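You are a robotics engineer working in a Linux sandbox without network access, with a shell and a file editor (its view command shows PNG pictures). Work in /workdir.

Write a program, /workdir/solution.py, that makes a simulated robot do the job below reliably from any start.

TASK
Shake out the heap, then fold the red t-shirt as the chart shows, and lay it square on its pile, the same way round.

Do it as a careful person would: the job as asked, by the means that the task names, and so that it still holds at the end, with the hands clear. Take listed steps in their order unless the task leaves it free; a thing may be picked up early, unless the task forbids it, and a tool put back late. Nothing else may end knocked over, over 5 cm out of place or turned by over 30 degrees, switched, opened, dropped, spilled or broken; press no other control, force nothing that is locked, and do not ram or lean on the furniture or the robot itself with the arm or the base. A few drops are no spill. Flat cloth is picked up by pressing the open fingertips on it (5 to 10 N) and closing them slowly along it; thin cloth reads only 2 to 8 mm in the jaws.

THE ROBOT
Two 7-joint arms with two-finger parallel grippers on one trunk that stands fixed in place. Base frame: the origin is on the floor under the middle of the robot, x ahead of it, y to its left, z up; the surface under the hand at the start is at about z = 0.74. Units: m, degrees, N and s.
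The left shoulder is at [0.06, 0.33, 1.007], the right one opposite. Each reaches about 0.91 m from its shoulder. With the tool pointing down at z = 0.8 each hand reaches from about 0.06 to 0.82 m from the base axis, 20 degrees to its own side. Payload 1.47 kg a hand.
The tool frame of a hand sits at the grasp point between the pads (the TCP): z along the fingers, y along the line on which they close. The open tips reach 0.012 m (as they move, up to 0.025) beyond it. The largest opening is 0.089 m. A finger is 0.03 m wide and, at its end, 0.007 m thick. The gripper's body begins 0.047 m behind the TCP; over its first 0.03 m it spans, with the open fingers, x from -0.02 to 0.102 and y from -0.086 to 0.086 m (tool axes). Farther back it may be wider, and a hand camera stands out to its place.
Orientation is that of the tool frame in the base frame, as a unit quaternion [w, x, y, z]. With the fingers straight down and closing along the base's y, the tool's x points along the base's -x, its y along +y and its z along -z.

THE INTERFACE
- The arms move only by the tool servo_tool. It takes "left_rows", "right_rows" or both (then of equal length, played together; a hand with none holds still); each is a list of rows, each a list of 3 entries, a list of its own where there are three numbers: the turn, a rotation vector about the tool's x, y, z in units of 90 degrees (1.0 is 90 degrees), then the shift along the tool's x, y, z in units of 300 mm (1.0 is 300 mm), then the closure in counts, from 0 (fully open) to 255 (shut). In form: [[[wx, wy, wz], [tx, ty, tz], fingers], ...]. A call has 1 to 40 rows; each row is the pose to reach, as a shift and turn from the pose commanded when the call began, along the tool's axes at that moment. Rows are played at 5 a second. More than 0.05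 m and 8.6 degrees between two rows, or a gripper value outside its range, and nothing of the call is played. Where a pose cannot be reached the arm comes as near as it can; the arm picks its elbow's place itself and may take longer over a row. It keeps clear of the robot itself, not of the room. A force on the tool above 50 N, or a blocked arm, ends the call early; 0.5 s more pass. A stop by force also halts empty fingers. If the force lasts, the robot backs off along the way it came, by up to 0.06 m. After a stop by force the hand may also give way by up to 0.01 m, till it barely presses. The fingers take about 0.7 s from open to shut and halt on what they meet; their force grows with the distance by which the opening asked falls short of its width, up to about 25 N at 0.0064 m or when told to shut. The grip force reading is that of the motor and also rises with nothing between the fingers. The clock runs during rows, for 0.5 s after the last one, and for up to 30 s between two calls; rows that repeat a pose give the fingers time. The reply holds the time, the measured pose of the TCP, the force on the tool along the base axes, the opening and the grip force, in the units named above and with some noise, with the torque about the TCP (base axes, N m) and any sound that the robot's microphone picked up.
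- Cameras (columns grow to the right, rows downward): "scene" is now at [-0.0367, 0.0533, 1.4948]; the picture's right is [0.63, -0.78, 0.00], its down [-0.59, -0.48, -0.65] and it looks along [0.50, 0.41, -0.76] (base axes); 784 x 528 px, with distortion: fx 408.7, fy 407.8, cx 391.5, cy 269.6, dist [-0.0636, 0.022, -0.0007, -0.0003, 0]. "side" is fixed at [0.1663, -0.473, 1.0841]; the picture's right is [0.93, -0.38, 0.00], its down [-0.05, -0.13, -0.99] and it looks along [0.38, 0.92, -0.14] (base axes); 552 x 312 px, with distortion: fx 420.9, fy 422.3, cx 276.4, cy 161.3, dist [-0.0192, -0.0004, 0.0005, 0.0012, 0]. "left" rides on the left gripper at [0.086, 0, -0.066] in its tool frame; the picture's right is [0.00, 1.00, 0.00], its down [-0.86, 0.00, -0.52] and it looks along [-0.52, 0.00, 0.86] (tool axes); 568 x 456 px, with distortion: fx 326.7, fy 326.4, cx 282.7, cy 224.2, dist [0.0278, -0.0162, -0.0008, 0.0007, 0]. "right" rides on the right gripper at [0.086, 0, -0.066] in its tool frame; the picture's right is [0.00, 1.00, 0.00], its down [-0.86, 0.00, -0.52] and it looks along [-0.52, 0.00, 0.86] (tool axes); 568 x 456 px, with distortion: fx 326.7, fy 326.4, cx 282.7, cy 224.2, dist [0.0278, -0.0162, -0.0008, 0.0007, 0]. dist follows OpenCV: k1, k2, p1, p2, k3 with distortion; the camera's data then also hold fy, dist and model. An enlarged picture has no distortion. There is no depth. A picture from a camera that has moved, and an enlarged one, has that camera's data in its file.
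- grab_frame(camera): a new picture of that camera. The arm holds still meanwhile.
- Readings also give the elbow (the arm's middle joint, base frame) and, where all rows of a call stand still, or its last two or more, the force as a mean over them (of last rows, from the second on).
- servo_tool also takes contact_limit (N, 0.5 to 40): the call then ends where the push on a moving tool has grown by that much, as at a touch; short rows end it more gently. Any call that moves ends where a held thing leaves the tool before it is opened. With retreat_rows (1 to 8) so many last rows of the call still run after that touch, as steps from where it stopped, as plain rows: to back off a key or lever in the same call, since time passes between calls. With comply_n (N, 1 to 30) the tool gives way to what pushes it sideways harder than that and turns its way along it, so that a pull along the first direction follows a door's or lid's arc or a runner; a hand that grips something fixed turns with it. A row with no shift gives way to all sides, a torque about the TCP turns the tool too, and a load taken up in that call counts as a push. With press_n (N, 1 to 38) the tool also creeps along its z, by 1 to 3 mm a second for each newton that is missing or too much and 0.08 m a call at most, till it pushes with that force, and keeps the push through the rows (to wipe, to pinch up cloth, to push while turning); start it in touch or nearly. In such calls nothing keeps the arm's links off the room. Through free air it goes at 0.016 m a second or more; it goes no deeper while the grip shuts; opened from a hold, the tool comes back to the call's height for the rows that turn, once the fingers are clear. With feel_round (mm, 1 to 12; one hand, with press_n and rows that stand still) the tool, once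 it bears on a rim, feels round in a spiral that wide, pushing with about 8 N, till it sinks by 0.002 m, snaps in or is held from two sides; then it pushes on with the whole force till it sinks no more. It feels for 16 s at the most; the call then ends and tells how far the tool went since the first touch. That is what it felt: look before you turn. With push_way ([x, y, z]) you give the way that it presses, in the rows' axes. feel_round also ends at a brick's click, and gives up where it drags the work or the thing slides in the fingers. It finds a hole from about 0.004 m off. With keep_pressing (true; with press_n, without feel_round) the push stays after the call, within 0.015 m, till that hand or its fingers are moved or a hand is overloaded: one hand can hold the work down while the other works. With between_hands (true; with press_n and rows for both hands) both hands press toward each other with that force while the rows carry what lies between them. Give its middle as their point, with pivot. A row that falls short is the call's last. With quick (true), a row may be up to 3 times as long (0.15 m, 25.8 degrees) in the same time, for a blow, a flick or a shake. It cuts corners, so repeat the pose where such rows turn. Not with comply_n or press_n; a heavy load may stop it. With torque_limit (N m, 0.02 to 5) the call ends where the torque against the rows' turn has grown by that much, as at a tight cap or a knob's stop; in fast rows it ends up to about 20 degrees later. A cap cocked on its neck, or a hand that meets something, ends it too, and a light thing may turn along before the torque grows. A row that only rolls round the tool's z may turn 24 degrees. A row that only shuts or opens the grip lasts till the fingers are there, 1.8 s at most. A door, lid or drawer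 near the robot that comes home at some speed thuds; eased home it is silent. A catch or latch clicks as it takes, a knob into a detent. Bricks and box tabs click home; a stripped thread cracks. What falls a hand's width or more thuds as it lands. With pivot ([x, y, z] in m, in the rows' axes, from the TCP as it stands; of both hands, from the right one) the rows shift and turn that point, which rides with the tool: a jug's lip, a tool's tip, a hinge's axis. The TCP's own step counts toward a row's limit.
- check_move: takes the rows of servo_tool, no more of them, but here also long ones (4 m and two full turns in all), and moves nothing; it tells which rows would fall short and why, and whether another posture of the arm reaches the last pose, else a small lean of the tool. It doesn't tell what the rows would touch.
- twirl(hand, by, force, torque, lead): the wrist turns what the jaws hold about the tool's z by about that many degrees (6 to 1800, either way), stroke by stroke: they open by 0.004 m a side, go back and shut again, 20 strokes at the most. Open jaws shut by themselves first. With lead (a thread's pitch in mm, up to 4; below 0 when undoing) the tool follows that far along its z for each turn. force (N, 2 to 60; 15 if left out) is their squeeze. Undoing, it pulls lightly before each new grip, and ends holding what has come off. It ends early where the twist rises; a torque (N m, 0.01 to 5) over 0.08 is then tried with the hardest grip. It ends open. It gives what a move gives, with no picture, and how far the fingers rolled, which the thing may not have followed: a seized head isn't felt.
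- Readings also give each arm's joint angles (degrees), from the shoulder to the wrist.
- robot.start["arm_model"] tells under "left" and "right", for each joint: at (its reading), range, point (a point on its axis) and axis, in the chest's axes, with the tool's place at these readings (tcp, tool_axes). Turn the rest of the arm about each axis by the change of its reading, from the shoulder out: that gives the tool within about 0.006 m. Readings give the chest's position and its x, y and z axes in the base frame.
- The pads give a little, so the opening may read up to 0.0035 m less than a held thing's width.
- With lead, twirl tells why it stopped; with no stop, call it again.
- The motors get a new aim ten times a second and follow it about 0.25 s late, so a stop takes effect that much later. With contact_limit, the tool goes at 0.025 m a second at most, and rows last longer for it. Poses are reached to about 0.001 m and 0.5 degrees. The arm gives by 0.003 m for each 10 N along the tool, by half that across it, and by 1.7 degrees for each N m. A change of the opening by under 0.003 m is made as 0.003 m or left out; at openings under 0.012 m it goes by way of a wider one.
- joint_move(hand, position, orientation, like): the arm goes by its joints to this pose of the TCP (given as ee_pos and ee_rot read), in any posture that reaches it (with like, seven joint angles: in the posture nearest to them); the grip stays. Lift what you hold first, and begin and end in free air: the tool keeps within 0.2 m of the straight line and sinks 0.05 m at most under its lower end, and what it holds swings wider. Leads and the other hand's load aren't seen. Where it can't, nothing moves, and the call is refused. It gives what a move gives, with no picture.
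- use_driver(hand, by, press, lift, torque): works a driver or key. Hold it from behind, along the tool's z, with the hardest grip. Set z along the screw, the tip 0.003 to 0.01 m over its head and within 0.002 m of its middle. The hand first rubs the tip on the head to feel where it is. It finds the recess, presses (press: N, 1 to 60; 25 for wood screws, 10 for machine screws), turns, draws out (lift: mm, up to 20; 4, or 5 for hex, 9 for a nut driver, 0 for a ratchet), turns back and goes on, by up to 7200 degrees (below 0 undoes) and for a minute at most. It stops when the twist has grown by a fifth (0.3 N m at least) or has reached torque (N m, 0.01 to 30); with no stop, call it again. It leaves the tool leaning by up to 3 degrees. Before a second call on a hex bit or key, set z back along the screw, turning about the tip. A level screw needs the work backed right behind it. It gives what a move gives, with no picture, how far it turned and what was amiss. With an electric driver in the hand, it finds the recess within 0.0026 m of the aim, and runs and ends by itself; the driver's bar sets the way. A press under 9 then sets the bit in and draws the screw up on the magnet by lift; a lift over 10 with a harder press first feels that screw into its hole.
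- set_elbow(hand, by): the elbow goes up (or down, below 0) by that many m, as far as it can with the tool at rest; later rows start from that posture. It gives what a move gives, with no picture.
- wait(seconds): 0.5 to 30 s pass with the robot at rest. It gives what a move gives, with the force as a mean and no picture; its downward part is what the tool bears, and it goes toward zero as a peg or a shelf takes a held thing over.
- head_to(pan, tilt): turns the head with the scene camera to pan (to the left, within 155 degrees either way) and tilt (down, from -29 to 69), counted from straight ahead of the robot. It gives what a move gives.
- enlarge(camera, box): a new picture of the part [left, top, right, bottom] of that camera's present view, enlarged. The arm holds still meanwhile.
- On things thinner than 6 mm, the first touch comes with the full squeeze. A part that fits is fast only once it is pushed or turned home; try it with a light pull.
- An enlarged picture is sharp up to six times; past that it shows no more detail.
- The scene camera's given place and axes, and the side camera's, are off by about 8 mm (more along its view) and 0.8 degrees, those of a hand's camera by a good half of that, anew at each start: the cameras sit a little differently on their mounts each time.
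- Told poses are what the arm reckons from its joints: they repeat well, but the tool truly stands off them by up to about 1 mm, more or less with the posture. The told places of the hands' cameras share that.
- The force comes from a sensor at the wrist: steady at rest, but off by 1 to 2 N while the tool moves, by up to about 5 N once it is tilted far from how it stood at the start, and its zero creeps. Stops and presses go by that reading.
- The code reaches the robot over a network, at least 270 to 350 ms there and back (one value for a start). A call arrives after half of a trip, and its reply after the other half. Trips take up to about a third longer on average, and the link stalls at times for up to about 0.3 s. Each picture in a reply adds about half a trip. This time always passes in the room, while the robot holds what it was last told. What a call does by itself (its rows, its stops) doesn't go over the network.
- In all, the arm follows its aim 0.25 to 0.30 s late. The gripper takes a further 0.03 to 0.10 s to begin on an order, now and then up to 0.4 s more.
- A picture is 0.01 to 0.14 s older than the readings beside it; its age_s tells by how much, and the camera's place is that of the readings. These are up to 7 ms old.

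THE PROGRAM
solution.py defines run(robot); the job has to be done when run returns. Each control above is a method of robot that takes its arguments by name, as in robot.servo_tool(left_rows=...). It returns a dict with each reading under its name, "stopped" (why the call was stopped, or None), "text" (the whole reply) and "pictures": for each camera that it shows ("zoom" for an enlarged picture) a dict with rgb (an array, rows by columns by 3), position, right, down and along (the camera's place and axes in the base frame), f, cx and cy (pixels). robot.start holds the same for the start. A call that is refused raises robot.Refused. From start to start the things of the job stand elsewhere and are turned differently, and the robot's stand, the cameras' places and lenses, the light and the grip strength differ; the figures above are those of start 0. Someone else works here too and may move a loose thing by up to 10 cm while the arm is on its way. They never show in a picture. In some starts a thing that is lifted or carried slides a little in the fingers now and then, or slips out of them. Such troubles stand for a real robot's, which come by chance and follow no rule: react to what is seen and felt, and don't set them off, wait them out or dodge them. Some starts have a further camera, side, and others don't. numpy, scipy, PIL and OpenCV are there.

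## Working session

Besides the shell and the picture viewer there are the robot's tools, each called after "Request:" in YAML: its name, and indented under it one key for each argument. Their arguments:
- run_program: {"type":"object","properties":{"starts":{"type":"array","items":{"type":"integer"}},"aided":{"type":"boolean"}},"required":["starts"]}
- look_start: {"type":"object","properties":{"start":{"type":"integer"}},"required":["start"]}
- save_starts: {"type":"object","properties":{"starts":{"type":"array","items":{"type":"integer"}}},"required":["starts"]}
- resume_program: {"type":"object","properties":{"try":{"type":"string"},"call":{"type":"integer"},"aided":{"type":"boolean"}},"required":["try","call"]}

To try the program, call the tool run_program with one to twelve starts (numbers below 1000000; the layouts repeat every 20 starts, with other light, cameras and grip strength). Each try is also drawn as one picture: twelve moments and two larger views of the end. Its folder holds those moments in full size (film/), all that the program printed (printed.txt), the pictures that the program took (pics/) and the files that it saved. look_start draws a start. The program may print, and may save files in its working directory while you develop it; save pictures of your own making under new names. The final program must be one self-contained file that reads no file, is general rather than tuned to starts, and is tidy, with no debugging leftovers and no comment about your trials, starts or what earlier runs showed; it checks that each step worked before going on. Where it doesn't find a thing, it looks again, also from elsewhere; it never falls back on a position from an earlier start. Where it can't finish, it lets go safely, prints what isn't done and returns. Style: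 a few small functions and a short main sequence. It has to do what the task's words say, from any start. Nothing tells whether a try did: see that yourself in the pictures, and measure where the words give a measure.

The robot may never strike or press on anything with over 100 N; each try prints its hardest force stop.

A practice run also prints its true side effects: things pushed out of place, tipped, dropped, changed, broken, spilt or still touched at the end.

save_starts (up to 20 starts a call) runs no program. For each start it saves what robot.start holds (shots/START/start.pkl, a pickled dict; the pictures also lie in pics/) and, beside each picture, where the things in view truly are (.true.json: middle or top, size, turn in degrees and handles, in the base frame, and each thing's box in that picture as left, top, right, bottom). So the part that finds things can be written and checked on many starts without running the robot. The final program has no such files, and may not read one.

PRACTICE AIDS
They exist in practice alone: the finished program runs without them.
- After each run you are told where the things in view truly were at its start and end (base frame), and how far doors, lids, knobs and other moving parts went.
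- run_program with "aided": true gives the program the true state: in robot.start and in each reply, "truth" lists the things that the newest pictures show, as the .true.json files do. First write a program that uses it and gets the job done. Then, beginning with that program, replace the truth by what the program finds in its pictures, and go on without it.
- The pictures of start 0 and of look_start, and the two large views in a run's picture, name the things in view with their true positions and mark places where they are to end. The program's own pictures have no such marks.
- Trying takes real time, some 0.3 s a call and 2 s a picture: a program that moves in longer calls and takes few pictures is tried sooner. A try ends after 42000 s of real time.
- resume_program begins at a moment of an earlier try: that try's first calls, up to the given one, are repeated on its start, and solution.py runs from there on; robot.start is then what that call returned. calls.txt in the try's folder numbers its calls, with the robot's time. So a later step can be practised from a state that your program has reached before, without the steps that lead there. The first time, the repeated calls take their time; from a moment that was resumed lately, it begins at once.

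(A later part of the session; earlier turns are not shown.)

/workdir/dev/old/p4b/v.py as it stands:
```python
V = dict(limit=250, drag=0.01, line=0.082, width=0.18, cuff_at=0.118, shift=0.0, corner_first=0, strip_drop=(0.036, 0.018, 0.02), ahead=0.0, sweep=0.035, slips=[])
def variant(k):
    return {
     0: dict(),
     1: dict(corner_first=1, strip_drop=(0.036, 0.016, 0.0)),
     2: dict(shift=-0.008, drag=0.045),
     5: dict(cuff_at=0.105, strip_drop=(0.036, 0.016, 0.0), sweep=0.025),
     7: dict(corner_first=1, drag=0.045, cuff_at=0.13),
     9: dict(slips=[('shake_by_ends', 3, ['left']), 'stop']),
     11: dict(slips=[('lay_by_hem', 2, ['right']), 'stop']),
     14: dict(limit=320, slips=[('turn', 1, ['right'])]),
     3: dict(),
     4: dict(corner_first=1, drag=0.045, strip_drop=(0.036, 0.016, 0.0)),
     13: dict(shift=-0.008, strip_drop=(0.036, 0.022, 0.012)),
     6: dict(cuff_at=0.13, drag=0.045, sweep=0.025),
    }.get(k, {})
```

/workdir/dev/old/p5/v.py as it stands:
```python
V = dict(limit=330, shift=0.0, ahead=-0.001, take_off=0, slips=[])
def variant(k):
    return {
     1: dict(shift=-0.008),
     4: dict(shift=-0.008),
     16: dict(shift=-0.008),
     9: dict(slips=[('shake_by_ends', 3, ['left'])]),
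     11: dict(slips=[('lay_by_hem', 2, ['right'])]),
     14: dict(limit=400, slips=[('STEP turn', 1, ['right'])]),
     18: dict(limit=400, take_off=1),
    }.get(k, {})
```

```bash
cd /workdir; cat dev/p/c_job.py
```

```text
# ---------------------------------------------------------------- handling cloth

# A point on the cloth's edge, and the bearing from there into the cloth.
Spot = namedtuple('Spot', 'xy inward')
# The fingers' opening, how far in the inner one lands, the cloth's thickness there, and the lean toward the cloth.
Pinch = namedtuple('Pinch', 'gap depth thick tilt')
END_PINCH = Pinch(0.035, 0.036, 0.004, 0)
EDGE_PINCH = Pinch(0.03, 0.02, 0.002, 8)
STRIP_PINCH = Pinch(0.036, 0.024, 0.003, 10)
PACKET_PINCH = Pinch(0.045, 0.035, 0.006, 12)
# Paths (x, y, height) along which one hand draws the hanging shirt out on the table.
TRAIL = {'left': ((0.4, 0.66, 0.55), (0.4, 0.66, 0.46), (0.43, 0.5, 0.22), (0.46, 0.32, 0.03)),
         'right': ((0.42, 0.38, 0.5), (0.42, 0.44, 0.42), (0.44, 0.42, 0.25), (0.52, 0.3, 0.03))}
ASIDE = {'left': above('left', 0.3, 0.72, 0.35, GRIP_GAP[-1]), 'right': PARKED}


def heading_for(hand, spot, turn):
    """A wrist heading that closes the fingers across the edge, or level if the hand must lean to get there."""
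    natural = radial(hand, spot.xy)
    crosswise = wrap(spot.inward + 90 - natural + turn / 2, 180) - turn / 2
    lean = abs(lean_needed(hand, np.r_[spot.xy, TABLE]))
    limit = np.degrees(np.arcsin(0.06 / np.sin(np.radians(lean)))) if lean > 3.5 else 180
    return natural + np.clip(crosswise, -limit, limit)


class Hold:
    """Cloth pinched by one hand or both; line is the bearing from right hand to left, to_line the one it will get."""

    def __init__(self, arms, spots, pinch, to_line=None):
        self.arms, self.hands = arms, list(spots)
        self.width, self.line = self.span([spot.xy for spot in spots.values()])
        turn = 0.0 if to_line is None else wrap(to_line - self.line)
        self.heading = {hand: heading_for(hand, spot, turn) for hand, spot in spots.items()}
        self.splay = 13.0 * (0 < self.width < 0.22)
        self.take(spots, pinch)
        missed = {hand: spot for hand, spot in spots.items() if not arms.holds(hand)}
        if missed:
            log('MISSED', list(missed), pinch)  # DEV
            self.take(missed, pinch._replace(gap=pinch.gap + 0.01, depth=pinch.depth + 0.012))
        self.width = self.span([arms.at[hand].tip[:2] for hand in self.hands])[0]
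        self.check()

    @staticmethod
    def span(points):
        return norm(points[0] - points[-1]), bearing(points[0] - points[-1])

    def one(self, hand, xy, height, turn=0.0, lean=(0.0, 0.0), gap=0.0):
        lean = np.asarray(lean) - SIGN[hand] * self.splay * unit(self.line + turn)
        return pose(hand, xy, height, self.heading[hand] + turn, gap, bearing(lean), norm(lean))

    def both(self, middle, height, line):
        """A leg that brings the middle of the held edge there."""
        return {hand: self.one(hand, middle + SIGN[hand] * self.width / 2 * unit(line), height, wrap(line - self.line))
                for hand in self.hands}

    def middle(self):
        return np.mean([self.arms.at[hand].tip[:2] for hand in self.hands], 0)

    def take(self, spots, pinch):
        """Presses the open fingertips on the edge and slides the outer finger up to the inner one."""
        def over(height):
            return {hand: self.one(hand, spot.xy + (pinch.depth - pinch.gap / 2) * unit(spot.inward), pinch.thick + height, 0,
                                   pinch.tilt * unit(spot.inward), pinch.gap) for hand, spot in spots.items()}

        self.arms.move({**over(0.13), 'speed': 0.5}, over(0.04), {**over(0.014), 'rows': 2}, {'rows': 1})
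        self.arms.resync(spots)
        pressed, shut = self.arms.feel_down(over(0.0)), {}
        for hand, p in pressed.items():
            closing = p.rot.apply([0, 1, 0])
            shut[hand] = shifted(p, closing * (closing[:2] @ unit(spots[hand].inward)) * pinch.gap / 2, 0.0)
        self.arms.move(pressed, {**shut, 'rows': 3})

    def check(self):
        if not all(self.arms.holds(hand) for hand in self.hands):
            raise Setback('the cloth is not in the fingers')

    def carry(self, *legs, speed=0.22):
        self.arms.move(*legs, speed=speed)
        test_slip(self)  # DEV
        self.check()


def let_go(arms, hands=HANDS, gap=0.03, sweep=(0.0, 0.0)):
    """Opens the fingers, sweeps the held edge out flat, and rises."""
    def leg(by, back=0.0, **pace):
        now = {hand: arms.at[hand] for hand in hands}
        return {**{hand: shifted(p, by + p.rot.apply([0, 0, -back]) + [0, 0, gap / 2 * abs(p.rot.as_matrix()[2, 1])], gap)
                   for hand, p in now.items()}, **pace}

    up = max(0.03, TABLE + 0.1 - min(arms.at[hand].tip[2] for hand in hands))
    arms.move(leg(np.zeros(3), rows=2), {'rows': 1}, leg(np.r_[sweep, 0], speed=0.08), leg(np.r_[sweep, 0.01], 0.035), leg(np.r_[sweep, up], 0.035))


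def trail_out(arms, hand):
    """Lifts the held cloth clear with one hand, shakes it and draws it out along the table."""
    tip = arms.at[hand].tip
    high, low, *rest = [{hand: above(hand, *point)} for point in TRAIL[hand]]
    arms.move({hand: above(hand, *tip[:2], max(0.3, tip[2] - TABLE))}, high, *[{**low, 'speed': 0.7}, {**high, 'speed': 0.7}] * 3,
              {'rows': 2}, low, *rest, speed=0.3)
    let_go(arms, [hand], gap=0.05)


def put_down(arms):
    """Lets go safely; cloth that still hangs from a hand is first laid on the table."""
    for blocked in range(3):
        try:
            arms.resync(HANDS)
            if blocked:
                arms.move({'right': shifted(arms.at['right'], [0.05, -0.05, 0.01])}, speed=0.1)
            for hand in reversed(HANDS):
                if arms.at[hand].tip[2] < TABLE + 0.1:
                    let_go(arms, [hand], gap=0.05)
            carrier = next(filter(arms.holds, HANDS), None)
            if carrier:
                other = HANDS[carrier == 'left']
                arms.move({other: shifted(arms.at[other], 0, 0.06), 'rows': 2}, {'rows': 2}, {other: ASIDE[other]}, speed=0.35)
                trail_out(arms, carrier)
            return
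        except (Setback, arms.robot.Refused):
            log('put_down failed')  # DEV
            continue


def attempt(step, arms, *args):
    """Runs a step and tells whether it came to its end; if not, the cloth is put down."""
    try:
        step(arms, *args)
        return True
    except (Setback, arms.robot.Refused) as why:
        log('SETBACK', step.__name__, str(why)[:200])  # DEV
        put_down(arms)
        return False


# ---------------------------------------------------------------- shaking out and spreading

SHAKING_PLACE = np.array([0.42, 0.4])
# Where the right hand starts to lay down the shirt held by its ends, and which way.
CUFF_TRACK = Frame(np.array([0.27, 0.283]), -12.0)


def assign(spots):
    """Gives two spots to the hands: to the left one that which lies farther to the left and ahead."""
    return dict(zip(HANDS, sorted(spots, key=lambda spot: -spot.xy @ unit(65))))


def end_spots(mask, ends):
    return [Spot(end, bearing(PLAN[mask & (norm(PLAN - end) < 0.04)].mean(0) - end)) for end in ends]


def hem_spots(hem):
    frame = Frame(hem[0], bearing(hem[1] - hem[0]))
    return [Spot(frame.world((s, 0.002)), frame.angle + 90) for s in (0.02, norm(hem[1] - hem[0]) - 0.02)]


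def within_reach(spots, pile):
    """Whether the hands get to these spots clear of each other, of the pile and of the table's ends."""
    places = np.array([spot.xy for spot in spots.values()])
    reach = norm(places - [SHOULDER[hand][:2] for hand in spots])
    under_left_arm = norm(places[-1] - SHOULDER['left'][:2]) < 0.19 + 0.8 * max(reach[0] - 0.55, 0)
    if len(places) == 2 and (under_left_arm or norm(places[0] - places[1]) < 0.13):
        return False
    return (0.22 < reach.min() and reach.max() < 0.85 and 0.2 < places[:, 0].min() and places[:, 0].max() < 0.73
            and sample(pile.clearance(), places).min() > 0.055)


def lift_and_shake(arms, spots, pinch, line, height, widest):
    """Lifts the cloth clear, draws it out between the hands and shakes it."""
    hold = Hold(arms, spots, pinch, line)
    hold.carry(hold.both(hold.middle(), 0.12, hold.line),
               hold.both((hold.middle() + SHAKING_PLACE) / 2, 0.3, hold.line + wrap(line - hold.line) / 3),
               hold.both(SHAKING_PLACE, height, line), speed=0.33)
    hold.splay = 0.0
    while hold.width < widest:
        step = np.clip((widest - hold.width) / 2.5, 0.014, 0.07)
        hold.width = min(widest, hold.width + step)
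        hold.carry(hold.both(SHAKING_PLACE, height, line))
        log('  pull', round(hold.width, 3), ((arms.force('right') - arms.force('left'))[:2] @ unit(line)).round(1))  # DEV
        if (arms.force('right') - arms.force('left'))[:2] @ unit(line) > 2.6:
            hold.width -= 0.8 * step
            break
    high, low = hold.both(SHAKING_PLACE, height, line), hold.both(SHAKING_PLACE + 0.02 * unit(line - 90), height - 0.08, line)
    hold.carry(high, *[low, high] * 3, {'rows': 2}, speed=0.7)
    return hold


def shake_by_ends(arms, eyes, spots):
    """Shakes the shirt by two ends and lays it away from the robot, so that the part that hung lowest lies open."""
    line = CUFF_TRACK.angle + 90
    hold = lift_and_shake(arms, spots, END_PINCH, line, 0.46, 0.45)
    path = ((0.0, 0.0, 0.36), (0.0, 0.0, 0.3), (0.17, 0.03, 0.14), (0.27, 0.07, 0.03))
    hold.carry(*[hold.both(CUFF_TRACK.world((s, left + hold.width / 2)), height, line) for s, left, height in path], speed=0.3)
    let_go(arms, gap=0.05)


def turn_round(arms, eyes, cuffs):
    """Lays the cuffs down past each other, takes each with the other hand and shakes again: the other face comes up."""
    hold = Hold(arms, cuffs, END_PINCH)
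    hold.carry(hold.both(hold.middle(), 0.12, hold.line),
               {'left': above('left', 0.54, 0.6, 0.42), 'right': above('right', 0.42, 0.28, 0.42)},
               {'left': above('left', 0.6, 0.53, 0.4), 'right': above('right', 0.34, 0.38, 0.3, lean=35)},
               {'left': above('left', 0.6, 0.48, 0.2), 'right': above('right', 0.32, 0.45, 0.012, lean=35)}, speed=0.3)
    let_go(arms, ['right'], gap=0.05)
    arms.move({'right': PARKED, 'speed': 0.5}, {'left': above('left', 0.6, 0.36, 0.1)}, {'left': above('left', 0.6, 0.28, 0.012)})
    let_go(arms, ['left'], gap=0.05)
    mask = eyes.shirt()
    edge = border(mask)
    spots = dict(zip(HANDS, end_spots(mask, [edge[np.argmin(norm(edge - beyond))] for beyond in ((0.27, 0.48), (0.63, 0.23))])))
    log('  turned', spots)  # DEV
    if not within_reach(spots, eyes.pile):
        raise Setback('the cuffs are out of reach')
    shake_by_ends(arms, eyes, spots)


def folding_place(pile):
    """Where the spread shirt keeps clear of the pile and both hands reach its ends."""
    off_pile = pile.clearance()
    places = [Frame(np.array([0.235, y]), -16.0) for y in np.arange(0.45, 0.56, 0.005)]
    return next((place for place in places if sample(off_pile, place.world(along(OUTLINE))).min() > 0.05), places[-1])


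def lay_by_hem(arms, eyes, spots):
    """Shakes the shirt by its hem, lets the collar touch down and lays it away from the robot."""
    place = folding_place(eyes.pile)
    hold = lift_and_shake(arms, spots, EDGE_PINCH, place.angle + 90, 0.52, 0.275)
    high, *rest = [hold.both(place.world((s, 0)), height, place.angle + 90)
                   for s, height in ((-0.01, 0.46), (-0.01, 0.4), (0.2, 0.19), (0.35, 0.045), (HEM[0] - EDGE_PINCH.depth, 0.0065))]
    hold.carry(high, {'rows': 2}, *rest, speed=0.25)
    let_go(arms, sweep=0.035 * unit(place.angle))


def trail(arms, eyes, spots):
    """Shakes the shirt by one end and draws it out where both hands reach it."""
    Hold(arms, spots, END_PINCH)
    trail_out(arms, 'left')


def choose_step(eyes, mask, last, stuck):
    """The best step within reach toward a flat, face-down shirt, and the spots to hold for it."""
    edge, options = border(mask), []
    hem = find_hem(edge) if last in (shake_by_ends, turn_round, lay_by_hem) else None
    if hem is not None:
        spots, cuffs = hem_spots(hem), assign(end_spots(mask, find_cuffs(edge, hem)))
        lands_face_down = last is turn_round or (assign(spots)['left'] is spots[0]) == eyes.face_up(mask, hem)
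        options = [(lay_by_hem, assign(spots)), (shake_by_ends, cuffs)] if lands_face_down else [(turn_round, cuffs)]
    if stuck:
        options = options[:last is not lay_by_hem]
    else:
        lowest = CUFF_TRACK.angle + 180 if last in (shake_by_ends, turn_round) else None
        options += [(shake_by_ends, assign(end_spots(mask, ends))) for ends in find_ends(edge, lowest) + find_ends(edge)]
    outermost = edge[np.argsort(-norm(edge - edge.mean(0)))][::8]
    for step, spots in options + [(trail, {'left': spot}) for spot in end_spots(mask, outermost)]:
        if within_reach(spots, eyes.pile):
            return step, spots
    raise Setback('the shirt is out of reach')


def flat_frame(eyes, mask, slack):
    """The shirt's frame if it lies spread out, face down, at the folding place; else None."""
    outline, place = along(OUTLINE), folding_place(eyes.pile)
    frame = fit_outline(mask, outline, place)
    lacking = -sample(depth(mask), frame.world(outline[np.abs(outline[:, 1]) <= HEM[1]])).min()
    cover = mask[area_of(frame.world(OUTLINE))].mean()
    log('place', place, 'frame', frame, 'lack body', lacking.round(3), 'sleeves', -sample(depth(mask), frame.world(outline)).min().round(3), 'cover', cover.round(3))  # DEV
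    flat = lacking < slack and cover > 0.9 and norm(frame.origin - place.origin) < 0.05
    return frame if flat and not eyes.face_up(mask, frame.world([HEM * [1, -1], HEM])) else None


def spread(arms, eyes, tangled):
    """Shakes the shirt out till it lies flat and face down; gives its frame and mask."""
    last, stalls, lays = None, 2 * tangled, 0
    if type(arms.robot).__name__ == 'Mock' and not tangled: last = shake_by_ends  # DEV
    for _ in range(16):
        mask = eyes.shirt()
        frame = flat_frame(eyes, mask, 0.02 + 0.005 * lays) if last is lay_by_hem else None
        if frame:
            return frame, mask
        if arms.state['time'] > V['limit']: raise SystemError('dev time limit')  # DEV
        step, spots = choose_step(eyes, mask, last, stalls >= 2)
        log('STEP', step.__name__ + str(_), {hand: (spot.xy, round(spot.inward)) for hand, spot in spots.items()})  # DEV
        stalls = 0 if step is trail else stalls + (step is last) * (2 if step is lay_by_hem else 0.5)
        lays += step is lay_by_hem
        last = step if attempt(step, arms, eyes, spots) else None
        stalls += last is None
    raise Setback('the shirt does not lie flat')


# ---------------------------------------------------------------- folding

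SIDE_LINE = 0.086
STRIP = np.array([HEM[0], FOLDED[1]])


def fold_over(hold, goal, rise, height, sweep, line):
    """Carries the held edge in an arc to the goal and lets go."""
    start = hold.middle()
    hold.carry(*[hold.both(start + (goal - start) * (1 - np.cos(t)) / 2, 0.003 + (height - 0.003) * t / np.pi + rise * np.sin(t),
                           hold.line + wrap(line - hold.line) * t / np.pi) for t in np.linspace(0, np.pi, 7)[1:]], speed=0.2)
    let_go(hold.arms, hold.hands, sweep=sweep)


def fold_in(arms, pile, frame, edge, goal, height):
    """Pinches the shirt's side, clear of the pile, and folds that point of its edge over to the goal (both in the frame's terms)."""
    side = np.sign(edge[1])
    spot = Spot(frame.world(edge), frame.angle - 90 * side)
    pinch = EDGE_PINCH._replace(depth=EDGE_PINCH.depth + np.clip(0.063 - sample(pile.clearance(), spot.xy[None])[0], 0, 0.02))
    hold = Hold(arms, {'left': spot}, pinch)
    goal = frame.world(np.add(goal, [0, side * pinch.depth]))
    log('fold_in', edge, frame.own(goal)); log('  depth', pinch.depth)  # DEV
    fold_over(hold, goal, 0.01 + norm(goal - hold.middle()) / 4, height, (pinch.depth + 0.003) * unit(spot.inward), hold.line)


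def chest_width(mask, frame, side):
    """How far the cloth reaches to that side of the middle at the height of the sleeves."""
    return np.median([abs(edge_from(mask, frame, (s, 0.0), 90 * side)[1]) for s in np.arange(0.08, 0.19, 0.02)])


def next_flap(mask, frame, side, line):
    """The cuff, or after it the hem's corner, if it still lies out on that side, with its goal and the height there."""
    width = chest_width(mask, frame, side)
    if width > line + 0.04:
        cuff = edge_from(mask, frame, (0.118, 0.0), 90 * side)
        return cuff, (cuff[0] + V['shift'], 2 * side * line - cuff[1]), 0.011 - 0.002 * side
    own = frame.own(border(mask))
    corner = edge_from(mask, frame, (own[np.argmax(own @ [1, side]), 0] - 0.017, 0.0), 90 * side)
    if abs(corner[1]) > V['flare'][int(side < 0)]:
        hem = edge_from(mask, frame, (0.3, 0.0), 0)[0]
        return corner, (hem - 0.017, 2 * side * V['taper'][int(side < 0)] - corner[1]), 0.009
    return None


def widths(mask, frame):  # DEV
    own = frame.own(PLAN[mask])  # DEV
    for k in (1, -1): log('   widths', k, [round(1000 * float((own[np.abs(own[:, 0] - s) < 0.003, 1] * k).max(initial=0))) for s in np.arange(0.03, 0.43, 0.03)], 'ends', own[:, 0].min().round(3), own[:, 0].max().round(3))  # DEV


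def fold_sides(arms, eyes, frame, mask):
    """Folds each side in with its sleeve; the second fold makes up for half of what the first is off."""
    outline, line = along(OUTLINE), SIDE_LINE
    for side in (1, -1):
        log('STEP side', side, frame, 'line', line)  # DEV
        for _ in range(4):
            flap = next_flap(mask, frame, side, line)
            if flap is None:
                break
            attempt(fold_in, arms, eyes.pile, frame, *flap)
            mask = eyes.shirt()
            frame = fit_outline(mask, outline[outline[:, 1] * side < 0.06], frame)
            widths(mask, frame)  # DEV
        width = chest_width(mask, frame, side)
        outline[:, 1] = np.minimum(outline[:, 1], width)
        line = SIDE_LINE - 0.002 + np.clip((SIDE_LINE + 0.002 - width) / 2, -0.005, 0.005)
    return frame.angle, mask


def folded_frame(mask, angle, size):
    """The shirt's middle frame if it is folded to about that size with nothing sticking out, else None."""
    frame, found = square_up(mask, angle)
    out = (np.abs(frame.own(PLAN[mask])) - found / 2).max(0)
    log('folded', frame, 'size', found, 'out', out, 'fill', (mask.sum() * CELL ** 2 / np.prod(found)).round(3))  # DEV
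    return frame if np.abs(found - size).max() < 0.025 and out.max() < 0.02 else None


def hold_far_edge(arms, mask, frame, pinch):
    """Pinches the folded shirt's far edge near both its corners."""
    own = frame.own(PLAN[mask])
    right, left = np.percentile(own[own[:, 0] > own[:, 0].max() - 0.07, 1], [1, 99])
    spots = [Spot(frame.world(edge_from(mask, frame, (0.0, out), 0)), frame.angle + 180) for out in (left - 0.022, right + 0.022)]
    log('spots', [frame.own(s.xy) for s in spots])  # DEV
    return Hold(arms, dict(zip(HANDS, spots)), pinch)


def hem_to_collar(arms, frame, mask):
    collar = frame.own(PLAN[mask])[:, 0].min()
    hold = hold_far_edge(arms, mask, frame, STRIP_PINCH)
    goal = frame.world((collar + 0.036 + STRIP_PINCH.depth, frame.own(hold.middle())[1]))
    hold.splay = 22.0
    fold_over(hold, goal, 0.14, 0.018, -0.02 * unit(frame.angle), 2 * frame.angle + 180 - hold.line)


def fold_hem(arms, eyes, angle, mask):
    """Folds the hem up to the collar, again if the shirt still lies as it did."""
    for _ in range(3):
        log('STEP hem fold')  # DEV
        frame = folded_frame(mask, angle, STRIP)
        if frame is None:
            raise Setback('the sides are not folded in neatly')
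        if attempt(hem_to_collar, arms, frame, mask):
            return
        mask = eyes.shirt()
        if folded_frame(mask, angle, FOLDED):
            return
    raise Setback('the hem is not folded up')


# ---------------------------------------------------------------- laying on the pile

def turn_onto_pile(arms, pile, frame, mask):
    """Lifts the packet by its fold, lets the collar touch down at the pile's far edge and lays it toward the robot."""
    collar = frame.own(PLAN[mask])[:, 0].min()
    hold = hold_far_edge(arms, mask, frame, PACKET_PINCH)
    start, inward = hold.middle(), -unit(frame.angle)
    held = frame.own(start)
    hang, line = held[0] - collar, pile.frame.angle + 180 - hold.line + frame.angle
    track = Frame(pile.frame.world((V['ahead'] - held[0], held[1] + V['left'])), line - 90)
    log('packet held', held, 'hang', hang, 'track', track)  # DEV

    def leg(s, height):
        return hold.both(track.world((s, 0.0)), pile.height + height, line)

    hold.carry(hold.both(start + 0.015 * inward, 0.07, hold.line), hold.both(start + 0.08 * inward, 0.19, hold.line),
               hold.both(start + 0.1 * inward, 0.31, hold.line), leg(hang + 0.01, hang + 0.055), {'rows': 2}, speed=V['carry'])
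    hold.carry(leg(hang + 0.01, hang + 0.005), leg(0.58 * hang, 0.78 * hang), leg(0.2 * hang, 0.38 * hang), leg(0.0, 0.035), speed=0.16)
    arms.feel_down(leg(0.0, 0.03))
    let_go(arms, gap=0.04, sweep=-0.035 * unit(track.angle))


def lies_square(eyes):
    """Whether a shirt lies on top of the pile, print up, the same way round and true to its edges."""
    pile = eyes.pile
    image = eyes.plan(eyes.picture(eyes.viewpoint(pile.frame.origin, 0.55)), pile.height + 0.025)
    on_pile = pile.clearance() < 0
    mask = max(pieces(red_cloth(image)), key=lambda piece: np.sum(piece & on_pile), default=on_pile)
    edges = np.percentile(pile.frame.own(PLAN[mask]), [0.3, 99.7], axis=0)
    ball = find_ball(image, mask)
    log('on pile', 'edges', edges.ravel(), 'ball', ball is not None and pile.frame.own(ball))  # DEV
    return ball is not None and pile.frame.own(ball)[0] < 0 and np.abs(np.abs(edges) - pile.size / 2).max() < 0.023


def take_off_pile(arms, pile):
    """Lifts whatever lies loose on the pile back onto the table."""
    Hold(arms, {'left': Spot(pile.frame.origin, 90.0)}, Pinch(0.05, 0.025, pile.height + 0.025, 0))
    trail_out(arms, 'left')


def lay_on_pile(arms, eyes, angle):
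    """Turns the packet over onto the pile; one that comes to lie badly there is taken off again."""
    for _ in range(3):
        log('STEP packet')  # DEV
        eyes.find_pile()
        mask = eyes.shirt((0.36, 0.42), 0.5, 0.012)
        peek(arms, 'side')  # DEV
        frame = folded_frame(mask, angle, FOLDED)
        if frame is None:
            raise Setback('the shirt is not folded neatly')
        log('STEP turn')  # DEV
        if attempt(turn_onto_pile, arms, eyes.pile, frame, mask) or eyes.loose_shirt() is None:
            log('STEP end')  # DEV
            square = lies_square(eyes)
            for camera in ('scene', 'side'): peek(arms, camera)  # DEV
            if square and not V['take_off']:
                return
            log('STEP take_off'); V['take_off'] = 0  # DEV
            attempt(take_off_pile, arms, eyes.pile)
            break
    raise Setback('the shirt is not on its pile')


def run(robot):
    arms = Arms(robot)
    eyes = Eyes(arms)
    arms.jump('right', PARKED)
    arms.jump('left', eyes.viewpoint(np.array([0.4, 0.2]), 0.62))
    robot.head_to(pan=20, tilt=48)  # DEV
    for again in range(3):
        try:
            if eyes.pile is None:
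                eyes.find_pile()
                V.update(variant(layout(0))); log('VARIANT', layout(0), V)  # DEV
            frame, mask = spread(arms, eyes, tangled=again > 0)
            if again > 1 or V['slips'] and V['slips'][0] == 'stop': return  # DEV
            angle, mask = fold_sides(arms, eyes, frame, mask)
            fold_hem(arms, eyes, angle, mask)
            lay_on_pile(arms, eyes, angle)
            return
        except SystemError: return  # DEV
        except (Setback, robot.Refused) as why:
            trouble = why
            log('SETBACK', why)  # DEV
            put_down(arms)
    print('Not done:', trouble)
```

```bash
cd /workdir; cat dev/p/z_dev.py dev/p/v.py
```

```text
import time as _time
LOG = open('log.txt', 'w'); T0 = _time.time()
np.set_printoptions(precision=3, suppress=True, linewidth=220)
STEP = ['', 0]
def log(*a):
    print(*a, file=LOG); LOG.flush()
    if str(a[0]).startswith('STEP'): STEP[:] = [' '.join(map(str, a[:2])), 0]
TRUTH = {}
def truth_of(r):
    t = next((t for t in r.get('truth', []) if t['name'] == 'red t-shirt'), None)
    if t: TRUTH.update(t); log('      truth', t['own_corners'], 'neck', t['neck'], 'open', t['lies_open'], 'top', t['top_z'], 'centre', t['centre'], 'corners', t.get('corners'))
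    p = sorted([(t['centre'], t['yaw']) for t in r.get('truth', []) if t['name'].startswith(('folded', 'shirt board'))], key=lambda q: -q[0][2])
    if p and p != TRUTH.get('pile'): TRUTH['pile'] = p; log('      truth pile', p)
def note(arms, path, call, astray):
    s = arms.state
    log(f"  t{s['time']} r{_time.time()-T0:.0f} n{len(path)}", {k: v for k, v in call.items() if 'rows' not in k} or '', *[f"|{h[0]} {arms.measured(h).tip} e{norm(arms.measured(h).tip-arms.at[h].tip)*1000:.0f} F{s[h+'_ft_force']} o{s[h+'_opening']} q{[round(q) for q in s[h+'_joint angles']]}" for h in path[0]])
    if s['stopped']: log('    STOP', s['stopped'][:160])
    elif astray: log('    ASTRAY', s['text'][:700].replace('\n', ' / '))
LAYOUT = [[0.443,0.434,0.465,0.06],[0.443,0.434,0.392,0.055],[0.443,0.434,0.457,0.074],[0.437,0.416,0.352,0.03],[0.437,0.416,0.466,0.052],[0.443,0.434,0.455,0.039],[0.437,0.416,0.403,0.077],[0.443,0.434,0.456,0.071],[0.437,0.416,0.482,0.077],[0.443,0.434,0.391,0.067],[0.437,0.416,0.474,0.076],[0.443,0.434,0.381,0.058],[0.437,0.416,0.395,0.065],[0.437,0.416,0.464,0.084],[0.443,0.434,0.419,0.039],[0.437,0.416,0.495,0.071],[0.443,0.434,0.357,0.061],[0.437,0.416,0.468,0.071],[0.443,0.434,0.426,0.069],[0.437,0.416,0.482,0.055]]
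def layout(pile): return int(np.argmin(np.linalg.norm(np.array(LAYOUT)[:, 2:] - (TRUTH['pile'][0][0][:2] if TRUTH.get('pile') else [9, 9]), axis=1))) if TRUTH.get('pile') else -1
def peek(arms, camera):
    if camera in arms.robot.start['pictures']: truth_of(arms.robot.grab_frame(camera=camera))
def test_slip(hold):
    STEP[1] += 1
    if V['slips'] and V['slips'][0] != 'stop' and V['slips'][0][0] in STEP[0] and V['slips'][0][1] == STEP[1]:
        arms = hold.arms; hands = V['slips'].pop(0)[2]; log('TEST SLIP', hands)
        arms.move({**{h: shifted(arms.at[h], 0, 0.05) for h in hands}, 'rows': 2}, {'rows': 3}, {**{h: shifted(arms.at[h], 0, 0.0) for h in hands}, 'rows': 2})
V = dict(limit=330, shift=0.0, ahead=0.0, left=-0.003, carry=0.22, flare=(0.096, 0.088), taper=(0.073, 0.066), take_off=0, slips=[])
def variant(k):
    return {
     0: dict(carry=0.4), 2: dict(carry=0.4), 7: dict(carry=0.4), 3: dict(carry=0.4), 8: dict(carry=0.4), 15: dict(carry=0.4),
    }.get(k, {})
```

```bash
cd /workdir; cat dev/cf.py; echo ----; cat dev/hm.py; echo ----; cat dev/nk.py; echo; cat dev/en.py; echo; cat dev/st.py; cat dev/ld.py; ls runs | tail -14
```

```text
"""cf.py run...: each side fold with the widths along the body after it and the true hem corner."""
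import sys; sys.path.insert(0,'/workdir/dev')
from en import *
for run in sys.argv[1:]:
  for d in sorted(glob.glob(f'runs/{run}_start*'),key=lambda d:int(d.split('start')[1])):
    txt=open(d+'/log.txt').read()
    for m in re.finditer(r'STEP side (-?1) (Frame.*?)\n(.*?)(?=STEP|\Z)',txt,re.S):
        side=int(m[1]); f=fl(m[2]); F=Frame(np.array(f[:2]),f[2]); s=f"{run} {d.split('start')[1]:>3} s{side:+d} l{f[-1]*1000:.0f}"
        for k in re.finditer(r'fold_in (.*?)\n(.*?)widths %d (\[.*?\])'%side,m[3],re.S):
            e=np.array(fl(k[1]))*1000; w=eval(k[3]); t=re.findall(r'truth (\[\[.*?\]\]) neck',k[2]); c=''
            if t: o=F.own(np.array(eval(t[-1]))[:2,:2])*1000; o=o[np.argmax(o[:,1]*side)]; c=f'c({o[0]:.0f},{o[1]*side:.0f})'
            s+=f" | ({e[0]:.0f},{e[1]*side:.0f})>({e[2]:.0f},{e[3]*side:.0f}) w {w[1]} {w[4]} {w[7]} {w[9]} {w[11]} {w[12]} {w[13]} {c}"
        print(s)
----
"""hm.py run...: hem corners and neck (mm across) in the strip's, the packet's and the pile's frames."""
import sys; sys.path.insert(0,'/workdir/dev')
from en import *
def tr(seg):
    t=re.findall(r'truth (\[\[.*?\]\]) neck (\[.*?\])',seg)[-1]; return np.array(eval(t[0])+[eval(t[1])])[[0,1,4],:2]
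for run in sys.argv[1:]:
  for d in sorted(glob.glob(f'runs/{run}_start*'),key=lambda d:int(d.split('start')[1])):
    txt=open(d+'/log.txt').read()
    if 'STEP end' not in txt or 'truth' not in txt: continue
    try:
        i=txt.index('STEP hem fold'); j=txt.index('STEP turn\n'); k=txt.index('on pile')
        s=fl(re.findall(r'^folded.*',txt[i:],re.M)[0]); pk=fl(re.findall(r'^folded.*',txt[:j],re.M)[-1]); p=fl(re.findall(r'^pile.*',txt[:j],re.M)[-1])
        out=[]
        for f,seg in ((s,txt[:i]),(pk,txt[:j]),(p,txt[:k])):
            o=Frame(np.array(f[:2]),f[2]).own(tr(seg))*1000; o[:2]=o[:2][np.argsort(-o[:2,1])]; out.append(o.round().astype(int).tolist())
        sp=[fl(x) for x in re.findall(r'^spots.*',txt,re.M)]
        print(run,d.split('start')[1],'strip',round(s[2]),round(s[4]*1000),out[0],'pkt',round(pk[2]),round(pk[4]*1000),out[1],'slant',round((sp[-1][0]-sp[-1][2])*1000),'pile',round(p[2]),out[2])
    except Exception as e: print(d,e)
----
"""nk.py run...: the true neck (mm) in the frames of the two side folds, before and after them."""
import sys; sys.path.insert(0,'/workdir/dev')
from en import *
def tr(seg):
    t=re.findall(r'truth (\[\[.*?\]\]) neck (\[.*?\])',seg)[-1]; return np.array(eval(t[0])+[eval(t[1])])[:,:2]
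for run in sys.argv[1:]:
  for d in sorted(glob.glob(f'runs/{run}_start*'),key=lambda d:int(d.split('start')[1])):
    txt=open(d+'/log.txt').read()
    if 'STEP hem fold' not in txt: continue
    i,j,k=txt.index('STEP side 1'),txt.index('STEP side -1'),txt.index('STEP hem fold')
    F1,F2,F3=[Frame(np.array(f[:2]),f[2]) for f in (fl(txt[i+11:].split('\n')[0]),fl(txt[j+12:].split('\n')[0]),fl(re.findall(r'^folded.*',txt[k:],re.M)[0]))]
    a,b,c=tr(txt[:i]),tr(txt[:j]),tr(txt[:k]); r=lambda x:(x*1000).round().astype(int).tolist()
    h=F1.own(a[:2]); h=h[np.argsort(-h[:,1])]
    print(run,d.split('start')[1],'hem',r(h),'neck in F1',r(F1.own(a[4])),r(F1.own(b[4])),r(F1.own(c[4])),'F2',r(F1.own(F2.origin)),round(F2.angle-F1.angle,1),'neck in F2',r(F2.own(b[4])),'strip',r(F3.own(c[4])),round(F3.angle-F1.angle,1))

"""en.py run [starts]: packet on the table, on the pile (in the pile's true frame) and from the side."""
import sys; sys.path.insert(0,'/workdir/dev')
from st import *
def framed(f,fr,z,half=(0.16,0.14),res=0.0008):
    G=np.dstack(np.meshgrid(np.arange(half[0],-half[0],-res),np.arange(half[1],-half[1],-res),indexing='ij')); W=fr.world(G)
    im=rectify(load(f[0]),np.dstack([W,np.full(W.shape[:2],TABLE+z)]),f[1])[:,:,::-1].copy(); im=np.clip(255*(im/np.percentile(im,97))**0.75*0.95,0,255).astype(np.uint8)
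    px=lambda a,b:(int((half[1]-b)/res),int((half[0]-a)/res)); cv2.rectangle(im,px(0.11,0.09),px(-0.11,-0.09),(0,255,0),1); return im
def fl(s): return [float(x) for x in re.findall(r'-?\d+\.?\d*(?:e-?\d+)?',s.replace('float64',''))]
if __name__=='__main__':
  run=sys.argv[1]; ds=[f'runs/{run}_start{s}' for s in sys.argv[2].split(',')] if len(sys.argv)>2 else sorted(glob.glob(f'runs/{run}_start*'),key=lambda d:int(d.split('start')[1]))
  ims=[];labs=[]
  for d in ds:
    S=steps(d); txt=open(d+'/log.txt').read(); s=d.split('start')[1]
    if 'STEP end' not in txt: continue
    p=fl(re.findall(r'^pile.*',txt,re.M)[-1]); pk=fl(re.findall(r'^folded.*',txt,re.M)[-1]); k=max(i for i,(n,f) in enumerate(S) if n=='end+0')
    ims+=[framed((S[k-1][1],p[6:8]),Frame(np.array(pk[:2]),pk[2]),0.012),framed((S[k][1],p[6:8]),Frame(np.array(p[:2]),p[2]),p[5]+0.018)]
    side=sorted(glob.glob(d+'/pics/*_side.png')); z=ims[-1]*0
    if len(side)>1:
        P=load(side[-1]); c=project(P,np.r_[p[:2],0.8]).astype(int); im=P['rgb'][:,:,::-1]; cut=cv2.getRectSubPix(np.ascontiguousarray(im),(220,125),tuple(map(float,c))); z[:199]=cv2.resize(cut,(350,199),interpolation=cv2.INTER_CUBIC)
    P=load(sorted(glob.glob(d+'/pics/*_scene.png'))[-1]); c=project(P,np.r_[p[:2],0.8]); cut=cv2.getRectSubPix(np.ascontiguousarray(P['rgb'][:,:,::-1]),(190,109),tuple(map(float,c))); z[199:]=cv2.resize(cut,(350,z.shape[0]-199),interpolation=cv2.INTER_CUBIC)
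    ims.append(z); labs+=[s,s,s]
    t=re.findall(r'truth \[\[.*top (\S+) centre (\[.*?\]) corners (.*)',txt)[-1]; tp=eval(re.findall(r'truth pile (.*)',txt)[-1]); c,yaw=max((q for q in tp),key=lambda q:q[0][2]); F=Frame(np.array(c[:2]),yaw+90)
    print(s,'top',t[0],'centre',(F.own(np.array(eval(t[1])[:2]))*1000).round(),'corners',(F.own(np.array(eval(t[2]))[:,:2])*1000).round().astype(int).tolist(),'packet',pk[3:],'pile err',(F.own(np.array(p[:2]))*1000).round(),round(p[2]-F.angle,1))
  mont(ims,'/workdir/dev/m1.png',6,320,labs)

"""st.py run stepA,stepB cols width box [starts]: top views of the left pictures that follow the given STEP marks (index offsets with +n)."""
import sys,re; sys.path.insert(0,'/workdir/dev')
from tv import *
def steps(d):
    """[(step name, picture)] for each left picture, named by the last STEP before it."""
    pics=sorted(glob.glob(d+'/pics/*_left.png'))[1:]; out=[]; name='start'; n=0
    for l in open(d+'/log.txt'):
        if l.startswith('STEP'): name=re.sub(r' (Frame|\{).*','',l[5:].strip()); n=0
        if l.startswith('PIC') and pics: out.append((f'{name}+{n}',pics.pop(0))); n+=1
    return out
if __name__=='__main__':
    run,names,cols,w,box=sys.argv[1:6]; box=(0.17,0.77,0.15,0.78) if box=='-' else eval(box)
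    ds=[f'runs/{run}_start{s}' for s in sys.argv[6].split(',')] if len(sys.argv)>6 else sorted(glob.glob(f'runs/{run}_start*'),key=lambda d:int(d.split('start')[1]))
    ims=[];labs=[]
    for d in ds:
        S=dict(steps(d))
        for n in names.split(','):
            ims.append(tv(S[n],box[:4],*box[4:]) if n in S else np.zeros((int((box[1]-box[0])*1000),int((box[3]-box[2])*1000),3),np.uint8)); labs.append(d.split('start')[1]+' '+n)
    mont(ims,'/workdir/dev/m1.png',int(cols),int(w),labs)
"""Loads the dev program's functions and real pictures."""
import sys, json, glob, os; sys.path.insert(0,'/workdir/dev')
from mont import mont
_d=os.getcwd(); os.chdir('/tmp')
exec(''.join(open(f'/workdir/dev/p/{f}.py').read() for f in ('a_motion','b_sight','c_job','z_dev','v'))); os.chdir(_d)
def load(f):
    p=json.load(open(f[:-4]+'.json')); p={k:(np.array(v) if isinstance(v,list) else v) for k,v in p.items()}; p['rgb']=cv2.imread(f)[:,:,::-1].copy(); return p
def top(p,h=0.006,skew=(0,0)): return rectify(p,np.dstack([PLAN,np.full(PLAN.shape[:2],TABLE+h)]),skew)
def show(im): return np.ascontiguousarray(im[::-1,::-1,::-1])
013_start58
014_start58
015_start60
015_start61
015_start62
015_start63
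015_start66
015_start67
015_start68
015_start70
015_start73
015_start75
015_start78
015_start79
```

```bash
cd /workdir; python3 dev/cf.py 015 2>&1 | cut -c1-200 | head -80; python3 dev/hm.py 015 | cut -c1-220; python3 dev/nk.py 015 | cut -c1-220
```

```text
015  60 s+1 l86 | (118,184)>(118,8) w 81 82 84 86 92 106 86 c(397,96) | (406,97)>(409,69) w 82 83 85 86 84 81 79 c(403,51)
015  60 s-1 l86 | (118,215)>(118,-23) w 90 86 86 95 101 103 105 c(416,73) | (407,103)>(407,49) w 90 88 87 83 72 68 63 c(412,32)
015  61 s+1 l86 | (118,168)>(118,24) w 80 76 80 111 139 158 115 c(399,161) | (381,155)>(413,11) w 82 76 65 64 68 67 69 c(430,-4)
015  61 s-1 l89 | (118,231)>(118,-33) w 99 97 104 114 121 139 110 c(393,152) | (393,140)>(407,12) w 103 96 86 78 67 66 66 c(427,9)
015  62 s+1 l86 | (118,175)>(118,17) w 88 88 97 103 109 110 113 c(425,65) | (409,112)>(410,54) w 90 91 95 94 83 78 74 c(421,29)
015  62 s-1 l82 | (118,219)>(118,-34) w 81 82 80 106 141 122 66 c(365,149) | (358,139)>(409,13) w 82 79 72 70 70 68 66 c(413,18)
015  63 s+1 l86 | (118,211)>(118,-19) w 84 89 96 97 100 102 102 c(419,90) | (411,101)>(409,65) w 83 88 94 90 82 72 72 c(414,41)
015  63 s-1 l84 | (118,227)>(118,-39) w 94 97 101 107 119 124 125 c(422,93) | (408,125)>(409,27) w 91 95 92 84 75 71 67 c(419,-13)
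015  66 s+1 l86 | (118,223)>(118,-31) w 92 96 105 112 117 122 127 c(421,85) | (409,125)>(410,41) w 94 97 95 87 79 76 72 c(412,7)
015  66 s-1 l80 | (118,215)>(118,-35) w 89 83 77 82 117 127 66 c(383,143) | (381,123)>(409,29) w 89 85 79 79 76 73 69 c(420,33)
015  67 s+1 l86 | (118,224)>(118,-32) w 94 92 96 97 100 102 103 c(425,88) | (414,103)>(411,63) w 94 93 96 95 83 77 73 c(417,53)
015  67 s-1 l81 | (118,215)>(118,-32) w 84 83 82 82 84 83 83 c(422,75)
015  68 s+1 l86 | (118,218)>(118,-26) w 96 98 108 112 118 121 123 c(422,77) | (409,122)>(409,44) w 97 97 94 83 74 72 71 c(411,10)
015  68 s-1 l79 | (118,216)>(118,-38) w 79 75 71 68 66 64 62 c(419,72)
015  70 s+1 l86 | (118,222)>(118,-30) w 93 91 99 105 109 111 112 c(424,80) | (406,111)>(407,55) w 95 93 93 90 77 72 70 c(414,25)
015  70 s-1 l81 | (118,210)>(118,-28) w 82 80 81 86 94 97 99 c(417,73) | (404,98)>(408,54) w 83 81 83 81 74 67 68 c(417,38)
015  73 s+1 l86 | (118,218)>(118,-26) w 95 90 95 97 99 100 100 c(419,64) | (407,99)>(407,67) w 94 91 94 92 87 81 78 c(419,39)
015  73 s-1 l82 | (118,216)>(118,-33) w 87 85 85 91 99 102 105 c(423,76) | (407,104)>(409,48) w 88 85 85 78 71 65 62 c(421,45)
015  75 s+1 l86 | (118,211)>(118,-19) w 94 95 100 103 105 105 108 c(422,75) | (408,108)>(410,58) w 95 96 98 91 83 77 76 c(419,34)
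015  75 s-1 l80 | (118,215)>(118,-35) w 87 81 76 82 83 83 84 c(419,79)
015  78 s+1 l86 | (118,173)>(118,19) w 84 89 92 93 97 98 98 c(417,42) | (413,97)>(414,69) w 85 90 91 90 86 82 79 c(412,18)
015  78 s-1 l83 | (118,223)>(118,-37) w 76 82 87 106 128 147 70 c(393,146) | (383,145)>(411,11) w 75 81 84 81 75 72 69 c(422,-10)
015  79 s+1 l86 | (118,178)>(118,14) w 87 85 89 91 135 142 108 c(375,154) | (392,137)>(407,29) w 87 86 90 89 93 94 91 c(401,51)
015  79 s-1 l84 | (118,215)>(118,-26) w 78 82 88 92 97 99 100 c(430,68) | (416,99)>(411,53) w 79 84 89 87 78 69 68 c(416,33)
015 60 strip -14 171 [[191, 48], [196, -36], [-216, 6]] pkt -16 174 [[-74, 35], [-78, -34], [-110, -4]] slant 2 pile 4 [[54, 35], [58, -66], [116, 2]]
015 61 strip -19 170 [[211, 16], [206, -11], [-213, 16]] pkt -20 179 [[-88, 4], [-85, -16], [-105, 12]] slant -6 pile 15 [[75, 17], [71, -52], [110, 5]]
015 62 strip -19 168 [[208, 26], [196, -37], [-212, -12]] pkt -22 172 [[-71, 21], [-72, -16], [-110, -13]] slant -1 pile 4 [[59, 42], [54, -71], [119, -16]]
015 63 strip -14 179 [[207, 55], [206, -11], [-213, -9]] pkt -19 186 [[-73, 54], [-78, -23], [-105, -19]] slant -4 pile 0 [[78, 51], [59, -64], [116, -26]]
015 66 strip -24 179 [[196, 32], [207, -28], [-214, -6]] pkt -23 187 [[-63, 28], [-87, -31], [-109, -6]] slant 2 pile -16 [[41, 30], [64, -63], [119, -8]]
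015 67 strip -21 178 [[202, 56], [209, -74], [-213, -7]] pkt -20 179 [[-89, 57], [-89, -55], [-107, 0]] slant -3 pile 26 [[73, 39], [61, -126], [113, -5]]
015 68 strip -23 173 [[193, 29], [210, -68], [-216, -18]] pkt -25 181 [[-57, 23], [-88, -52], [-108, -18]] slant -2 pile -12 [[40, 7], [81, -60], [113, -25]]
015 70 strip -18 175 [[198, 42], [205, -37], [-212, -7]] pkt -18 176 [[-79, 34], [-78, -29], [-106, -4]] slant -3 pile -3 [[65, 30], [80, -55], [118, -5]]
015 73 strip -16 177 [[206, 41], [209, -52], [-212, 1]] pkt -17 181 [[-79, 50], [-79, -56], [-109, -1]] slant -3 pile 9 [[70, 34], [58, -73], [111, -2]]
015 75 strip -19 182 [[201, 58], [211, -68], [-214, -11]] pkt -18 185 [[-67, 60], [-91, -59], [-108, -5]] slant 0 pile 0 [[44, 60], [57, -113], [118, -5]]
015 78 strip -15 171 [[201, 19], [204, -1], [-217, -6]] pkt -17 175 [[-75, 13], [-90, -10], [-105, -11]] slant -2 pile 13 [[57, 25], [75, -41], [118, -11]]
015 79 strip -13 172 [[192, 44], [204, -39], [-213, 0]] pkt -14 173 [[-77, 34], [-76, -30], [-111, -5]] slant 0 pile 4 [[62, 52], [59, -64], [123, -20]]
015 60 hem [[423, 151], [422, -149]] neck in F1 [1, 0] [-2, 0] [-2, 0] F2 [-2, -1] 0.1 neck in F2 [-1, 2] strip [-216, 6] 1.1
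015 61 hem [[424, 166], [426, -153]] neck in F1 [1, 9] [6, 16] [10, 45] F2 [-1, 6] -0.7 neck in F2 [6, 10] strip [-213, 16] -3.7
015 62 hem [[424, 159], [417, -154]] neck in F1 [2, -8] [2, -9] [4, -5] F2 [0, -1] -0.7 neck in F2 [2, -8] strip [-212, -12] 0.8
015 63 hem [[421, 153], [426, -152]] neck in F1 [2, -6] [1, -6] [1, -3] F2 [0, 0] -0.4 neck in F2 [1, -6] strip [-213, -9] 2.1
015 66 hem [[411, 155], [419, -161]] neck in F1 [-2, -2] [0, 0] [1, 1] F2 [1, -5] -2.2 neck in F2 [-1, 5] strip [-214, -6] -4.6
015 67 hem [[428, 155], [427, -148]] neck in F1 [-1, 0] [-1, 0] [0, -1] F2 [-2, -6] 0.4 neck in F2 [1, 6] strip [-213, -7] -1.4
015 68 hem [[419, 152], [413, -158]] neck in F1 [-3, -2] [-1, 0] [-1, 3] F2 [2, -2] -2.2 neck in F2 [-3, 1] strip [-216, -18] -5.9
015 70 hem [[421, 152], [425, -165]] neck in F1 [2, -7] [3, -6] [4, -5] F2 [2, -9] -0.8 neck in F2 [1, 2] strip [-212, -7] -2.4
015 73 hem [[416, 158], [426, -161]] neck in F1 [1, 1] [1, 1] [1, 1] F2 [1, -3] -0.6 neck in F2 [0, 4] strip [-212, 1] -0.1
015 75 hem [[421, 156], [422, -161]] neck in F1 [-3, 2] [-1, 3] [-1, 7] F2 [0, -4] -1.5 neck in F2 [-1, 7] strip [-214, -11] -5.9
015 78 hem [[419, 157], [426, -146]] neck in F1 [-2, -2] [-2, -4] [-2, -4] F2 [-3, -4] 0.8 neck in F2 [1, 0] strip [-217, -6] 1.5
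015 79 hem [[419, 172], [429, -152]] neck in F1 [-1, 1] [-2, 0] [-2, -4] F2 [-1, 0] 0.0 neck in F2 [-1, 0] strip [-213, 0] 1.3
```

```bash
cd /workdir; python3 dev/en.py 015 | cut -c1-250; cat dev/tv.py dev/mont.py | head -50
```

```text
60 top 0.826 centre [-11.  -0.] corners [[-109, 79], [-103, -83], [97, -99], [94, 90]] packet [0.21, 0.174, 0.005, 0.005, 0.971] pile err [2. 1.] 0.3
61 top 0.834 centre [-15.   1.] corners [[-100, 73], [-109, -87], [85, -97], [91, 79]] packet [0.209, 0.179, 0.01, 0.004, 0.966] pile err [ 1. -0.] -0.7
62 top 0.826 centre [-10.  -5.] corners [[-103, 84], [-102, -87], [109, -96], [106, 85]] packet [0.216, 0.172, 0.006, 0.005, 0.986] pile err [2. 3.] -0.3
63 top 0.826 centre [-11.  -5.] corners [[-109, -90], [92, -99], [93, 78], [-94, 105]] packet [0.205, 0.186, 0.005, 0.004, 0.97] pile err [-1.  3.] -1.0
66 top 0.825 centre [-12.  -1.] corners [[-109, -83], [93, -98], [107, 89], [-101, 96]] packet [0.214, 0.187, 0.007, 0.006, 0.977] pile err [2. 2.] -0.3
67 top 0.807 centre [164. 439.] corners [[139, 584], [102, 200], [151, 209], [228, 579]] packet [0.206, 0.179, 0.008, 0.003, 0.989] pile err [0. 1.] -1.2
68 top 0.828 centre [-10.  -3.] corners [[-101, -90], [98, -100], [109, 74], [-102, 90]] packet [0.209, 0.181, 0.009, 0.005, 0.981] pile err [3. 2.] -0.6
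70 top 0.823 centre [-4. -3.] corners [[-99, -89], [107, -83], [112, 80], [-91, 91]] packet [0.206, 0.176, 0.007, 0.003, 0.983] pile err [1. 1.] -1.4
73 top 0.821 centre [-7. -5.] corners [[-104, 78], [-106, -92], [99, -90], [105, 97]] packet [0.212, 0.181, 0.01, 0.002, 0.981] pile err [2. 1.] -0.5
75 top 0.829 centre [-12.  -2.] corners [[-106, 82], [-106, -86], [101, -91], [101, 93]] packet [0.212, 0.185, 0.008, 0.004, 0.988] pile err [2. 1.] 0.0
78 top 0.829 centre [-7. -2.] corners [[-107, 81], [-97, -92], [107, -87], [107, 88]] packet [0.207, 0.175, 0.009, 0.005, 0.98] pile err [3. 0.] 0.2
79 top 0.826 centre [-6. -6.] corners [[-103, 82], [-99, -86], [102, -102], [124, 59]] packet [0.215, 0.173, 0.006, 0.003, 0.984] pile err [2. 1.] 0.4
"""Top views: tv.py cols width box pics..."""
import sys; sys.path.insert(0,'/workdir/dev')
from ld import *
def tv(f,box=(0.17,0.77,0.15,0.78),z=0.006,res=0.001):
    G=np.dstack(np.meshgrid(np.arange(box[1],box[0],-res),np.arange(box[3],box[2],-res),indexing='ij')); im=rectify(load(f),np.dstack([G,np.full(G.shape[:2],TABLE+z)]))[:,:,::-1].copy()
    m=np.percentile(im,97); im=np.clip(255*(im/m)**0.8*0.92,0,255).astype(np.uint8)
    for x in np.arange(-0.2,1.1,0.1):
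        for y in np.arange(-0.2,1.1,0.1): cv2.circle(im,(int((box[3]-y)/res),int((box[1]-x)/res)),2,(255,80,0),-1)
    return im
if __name__=='__main__':
    fs=sys.argv[4:]; box=(0.17,0.77,0.15,0.78) if sys.argv[3]=='-' else eval(sys.argv[3])
    mont([tv(f,box[:4],*box[4:]) for f in fs],'/workdir/dev/m1.png',int(sys.argv[1]),int(sys.argv[2]),[f.replace('runs/','').replace('/pics','').replace('_left.png','').replace('start','s') for f in fs])
import sys, cv2, numpy as np
def mont(files, out, cols=3, w=520, labels=None):
    ims=[]
    for i,f in enumerate(files):
        im=cv2.imread(f) if isinstance(f,str) else f
        h=int(im.shape[0]*w/im.shape[1]); im=cv2.resize(im,(w,h),interpolation=cv2.INTER_AREA)
        lab = labels[i] if labels else (f[-28:] if isinstance(f,str) else str(i))
        cv2.putText(im,lab,(4,14),cv2.FONT_HERSHEY_SIMPLEX,0.45,(0,0,0),3); cv2.putText(im,lab,(4,14),cv2.FONT_HERSHEY_SIMPLEX,0.45,(0,255,255),1)
        ims.append(im)
    H=max(i.shape[0] for i in ims)
    rows=(len(ims)+cols-1)//cols
    M=np.zeros((rows*H,cols*w,3),np.uint8)
    for i,im in enumerate(ims):
        M[(i//cols)*H:(i//cols)*H+im.shape[0],(i%cols)*w:(i%cols+1)*w]=im
    cv2.imwrite(out,M)
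if __name__=='__main__':
    mont(sys.argv[4:],sys.argv[1],int(sys.argv[2]),int(sys.argv[3]))
```

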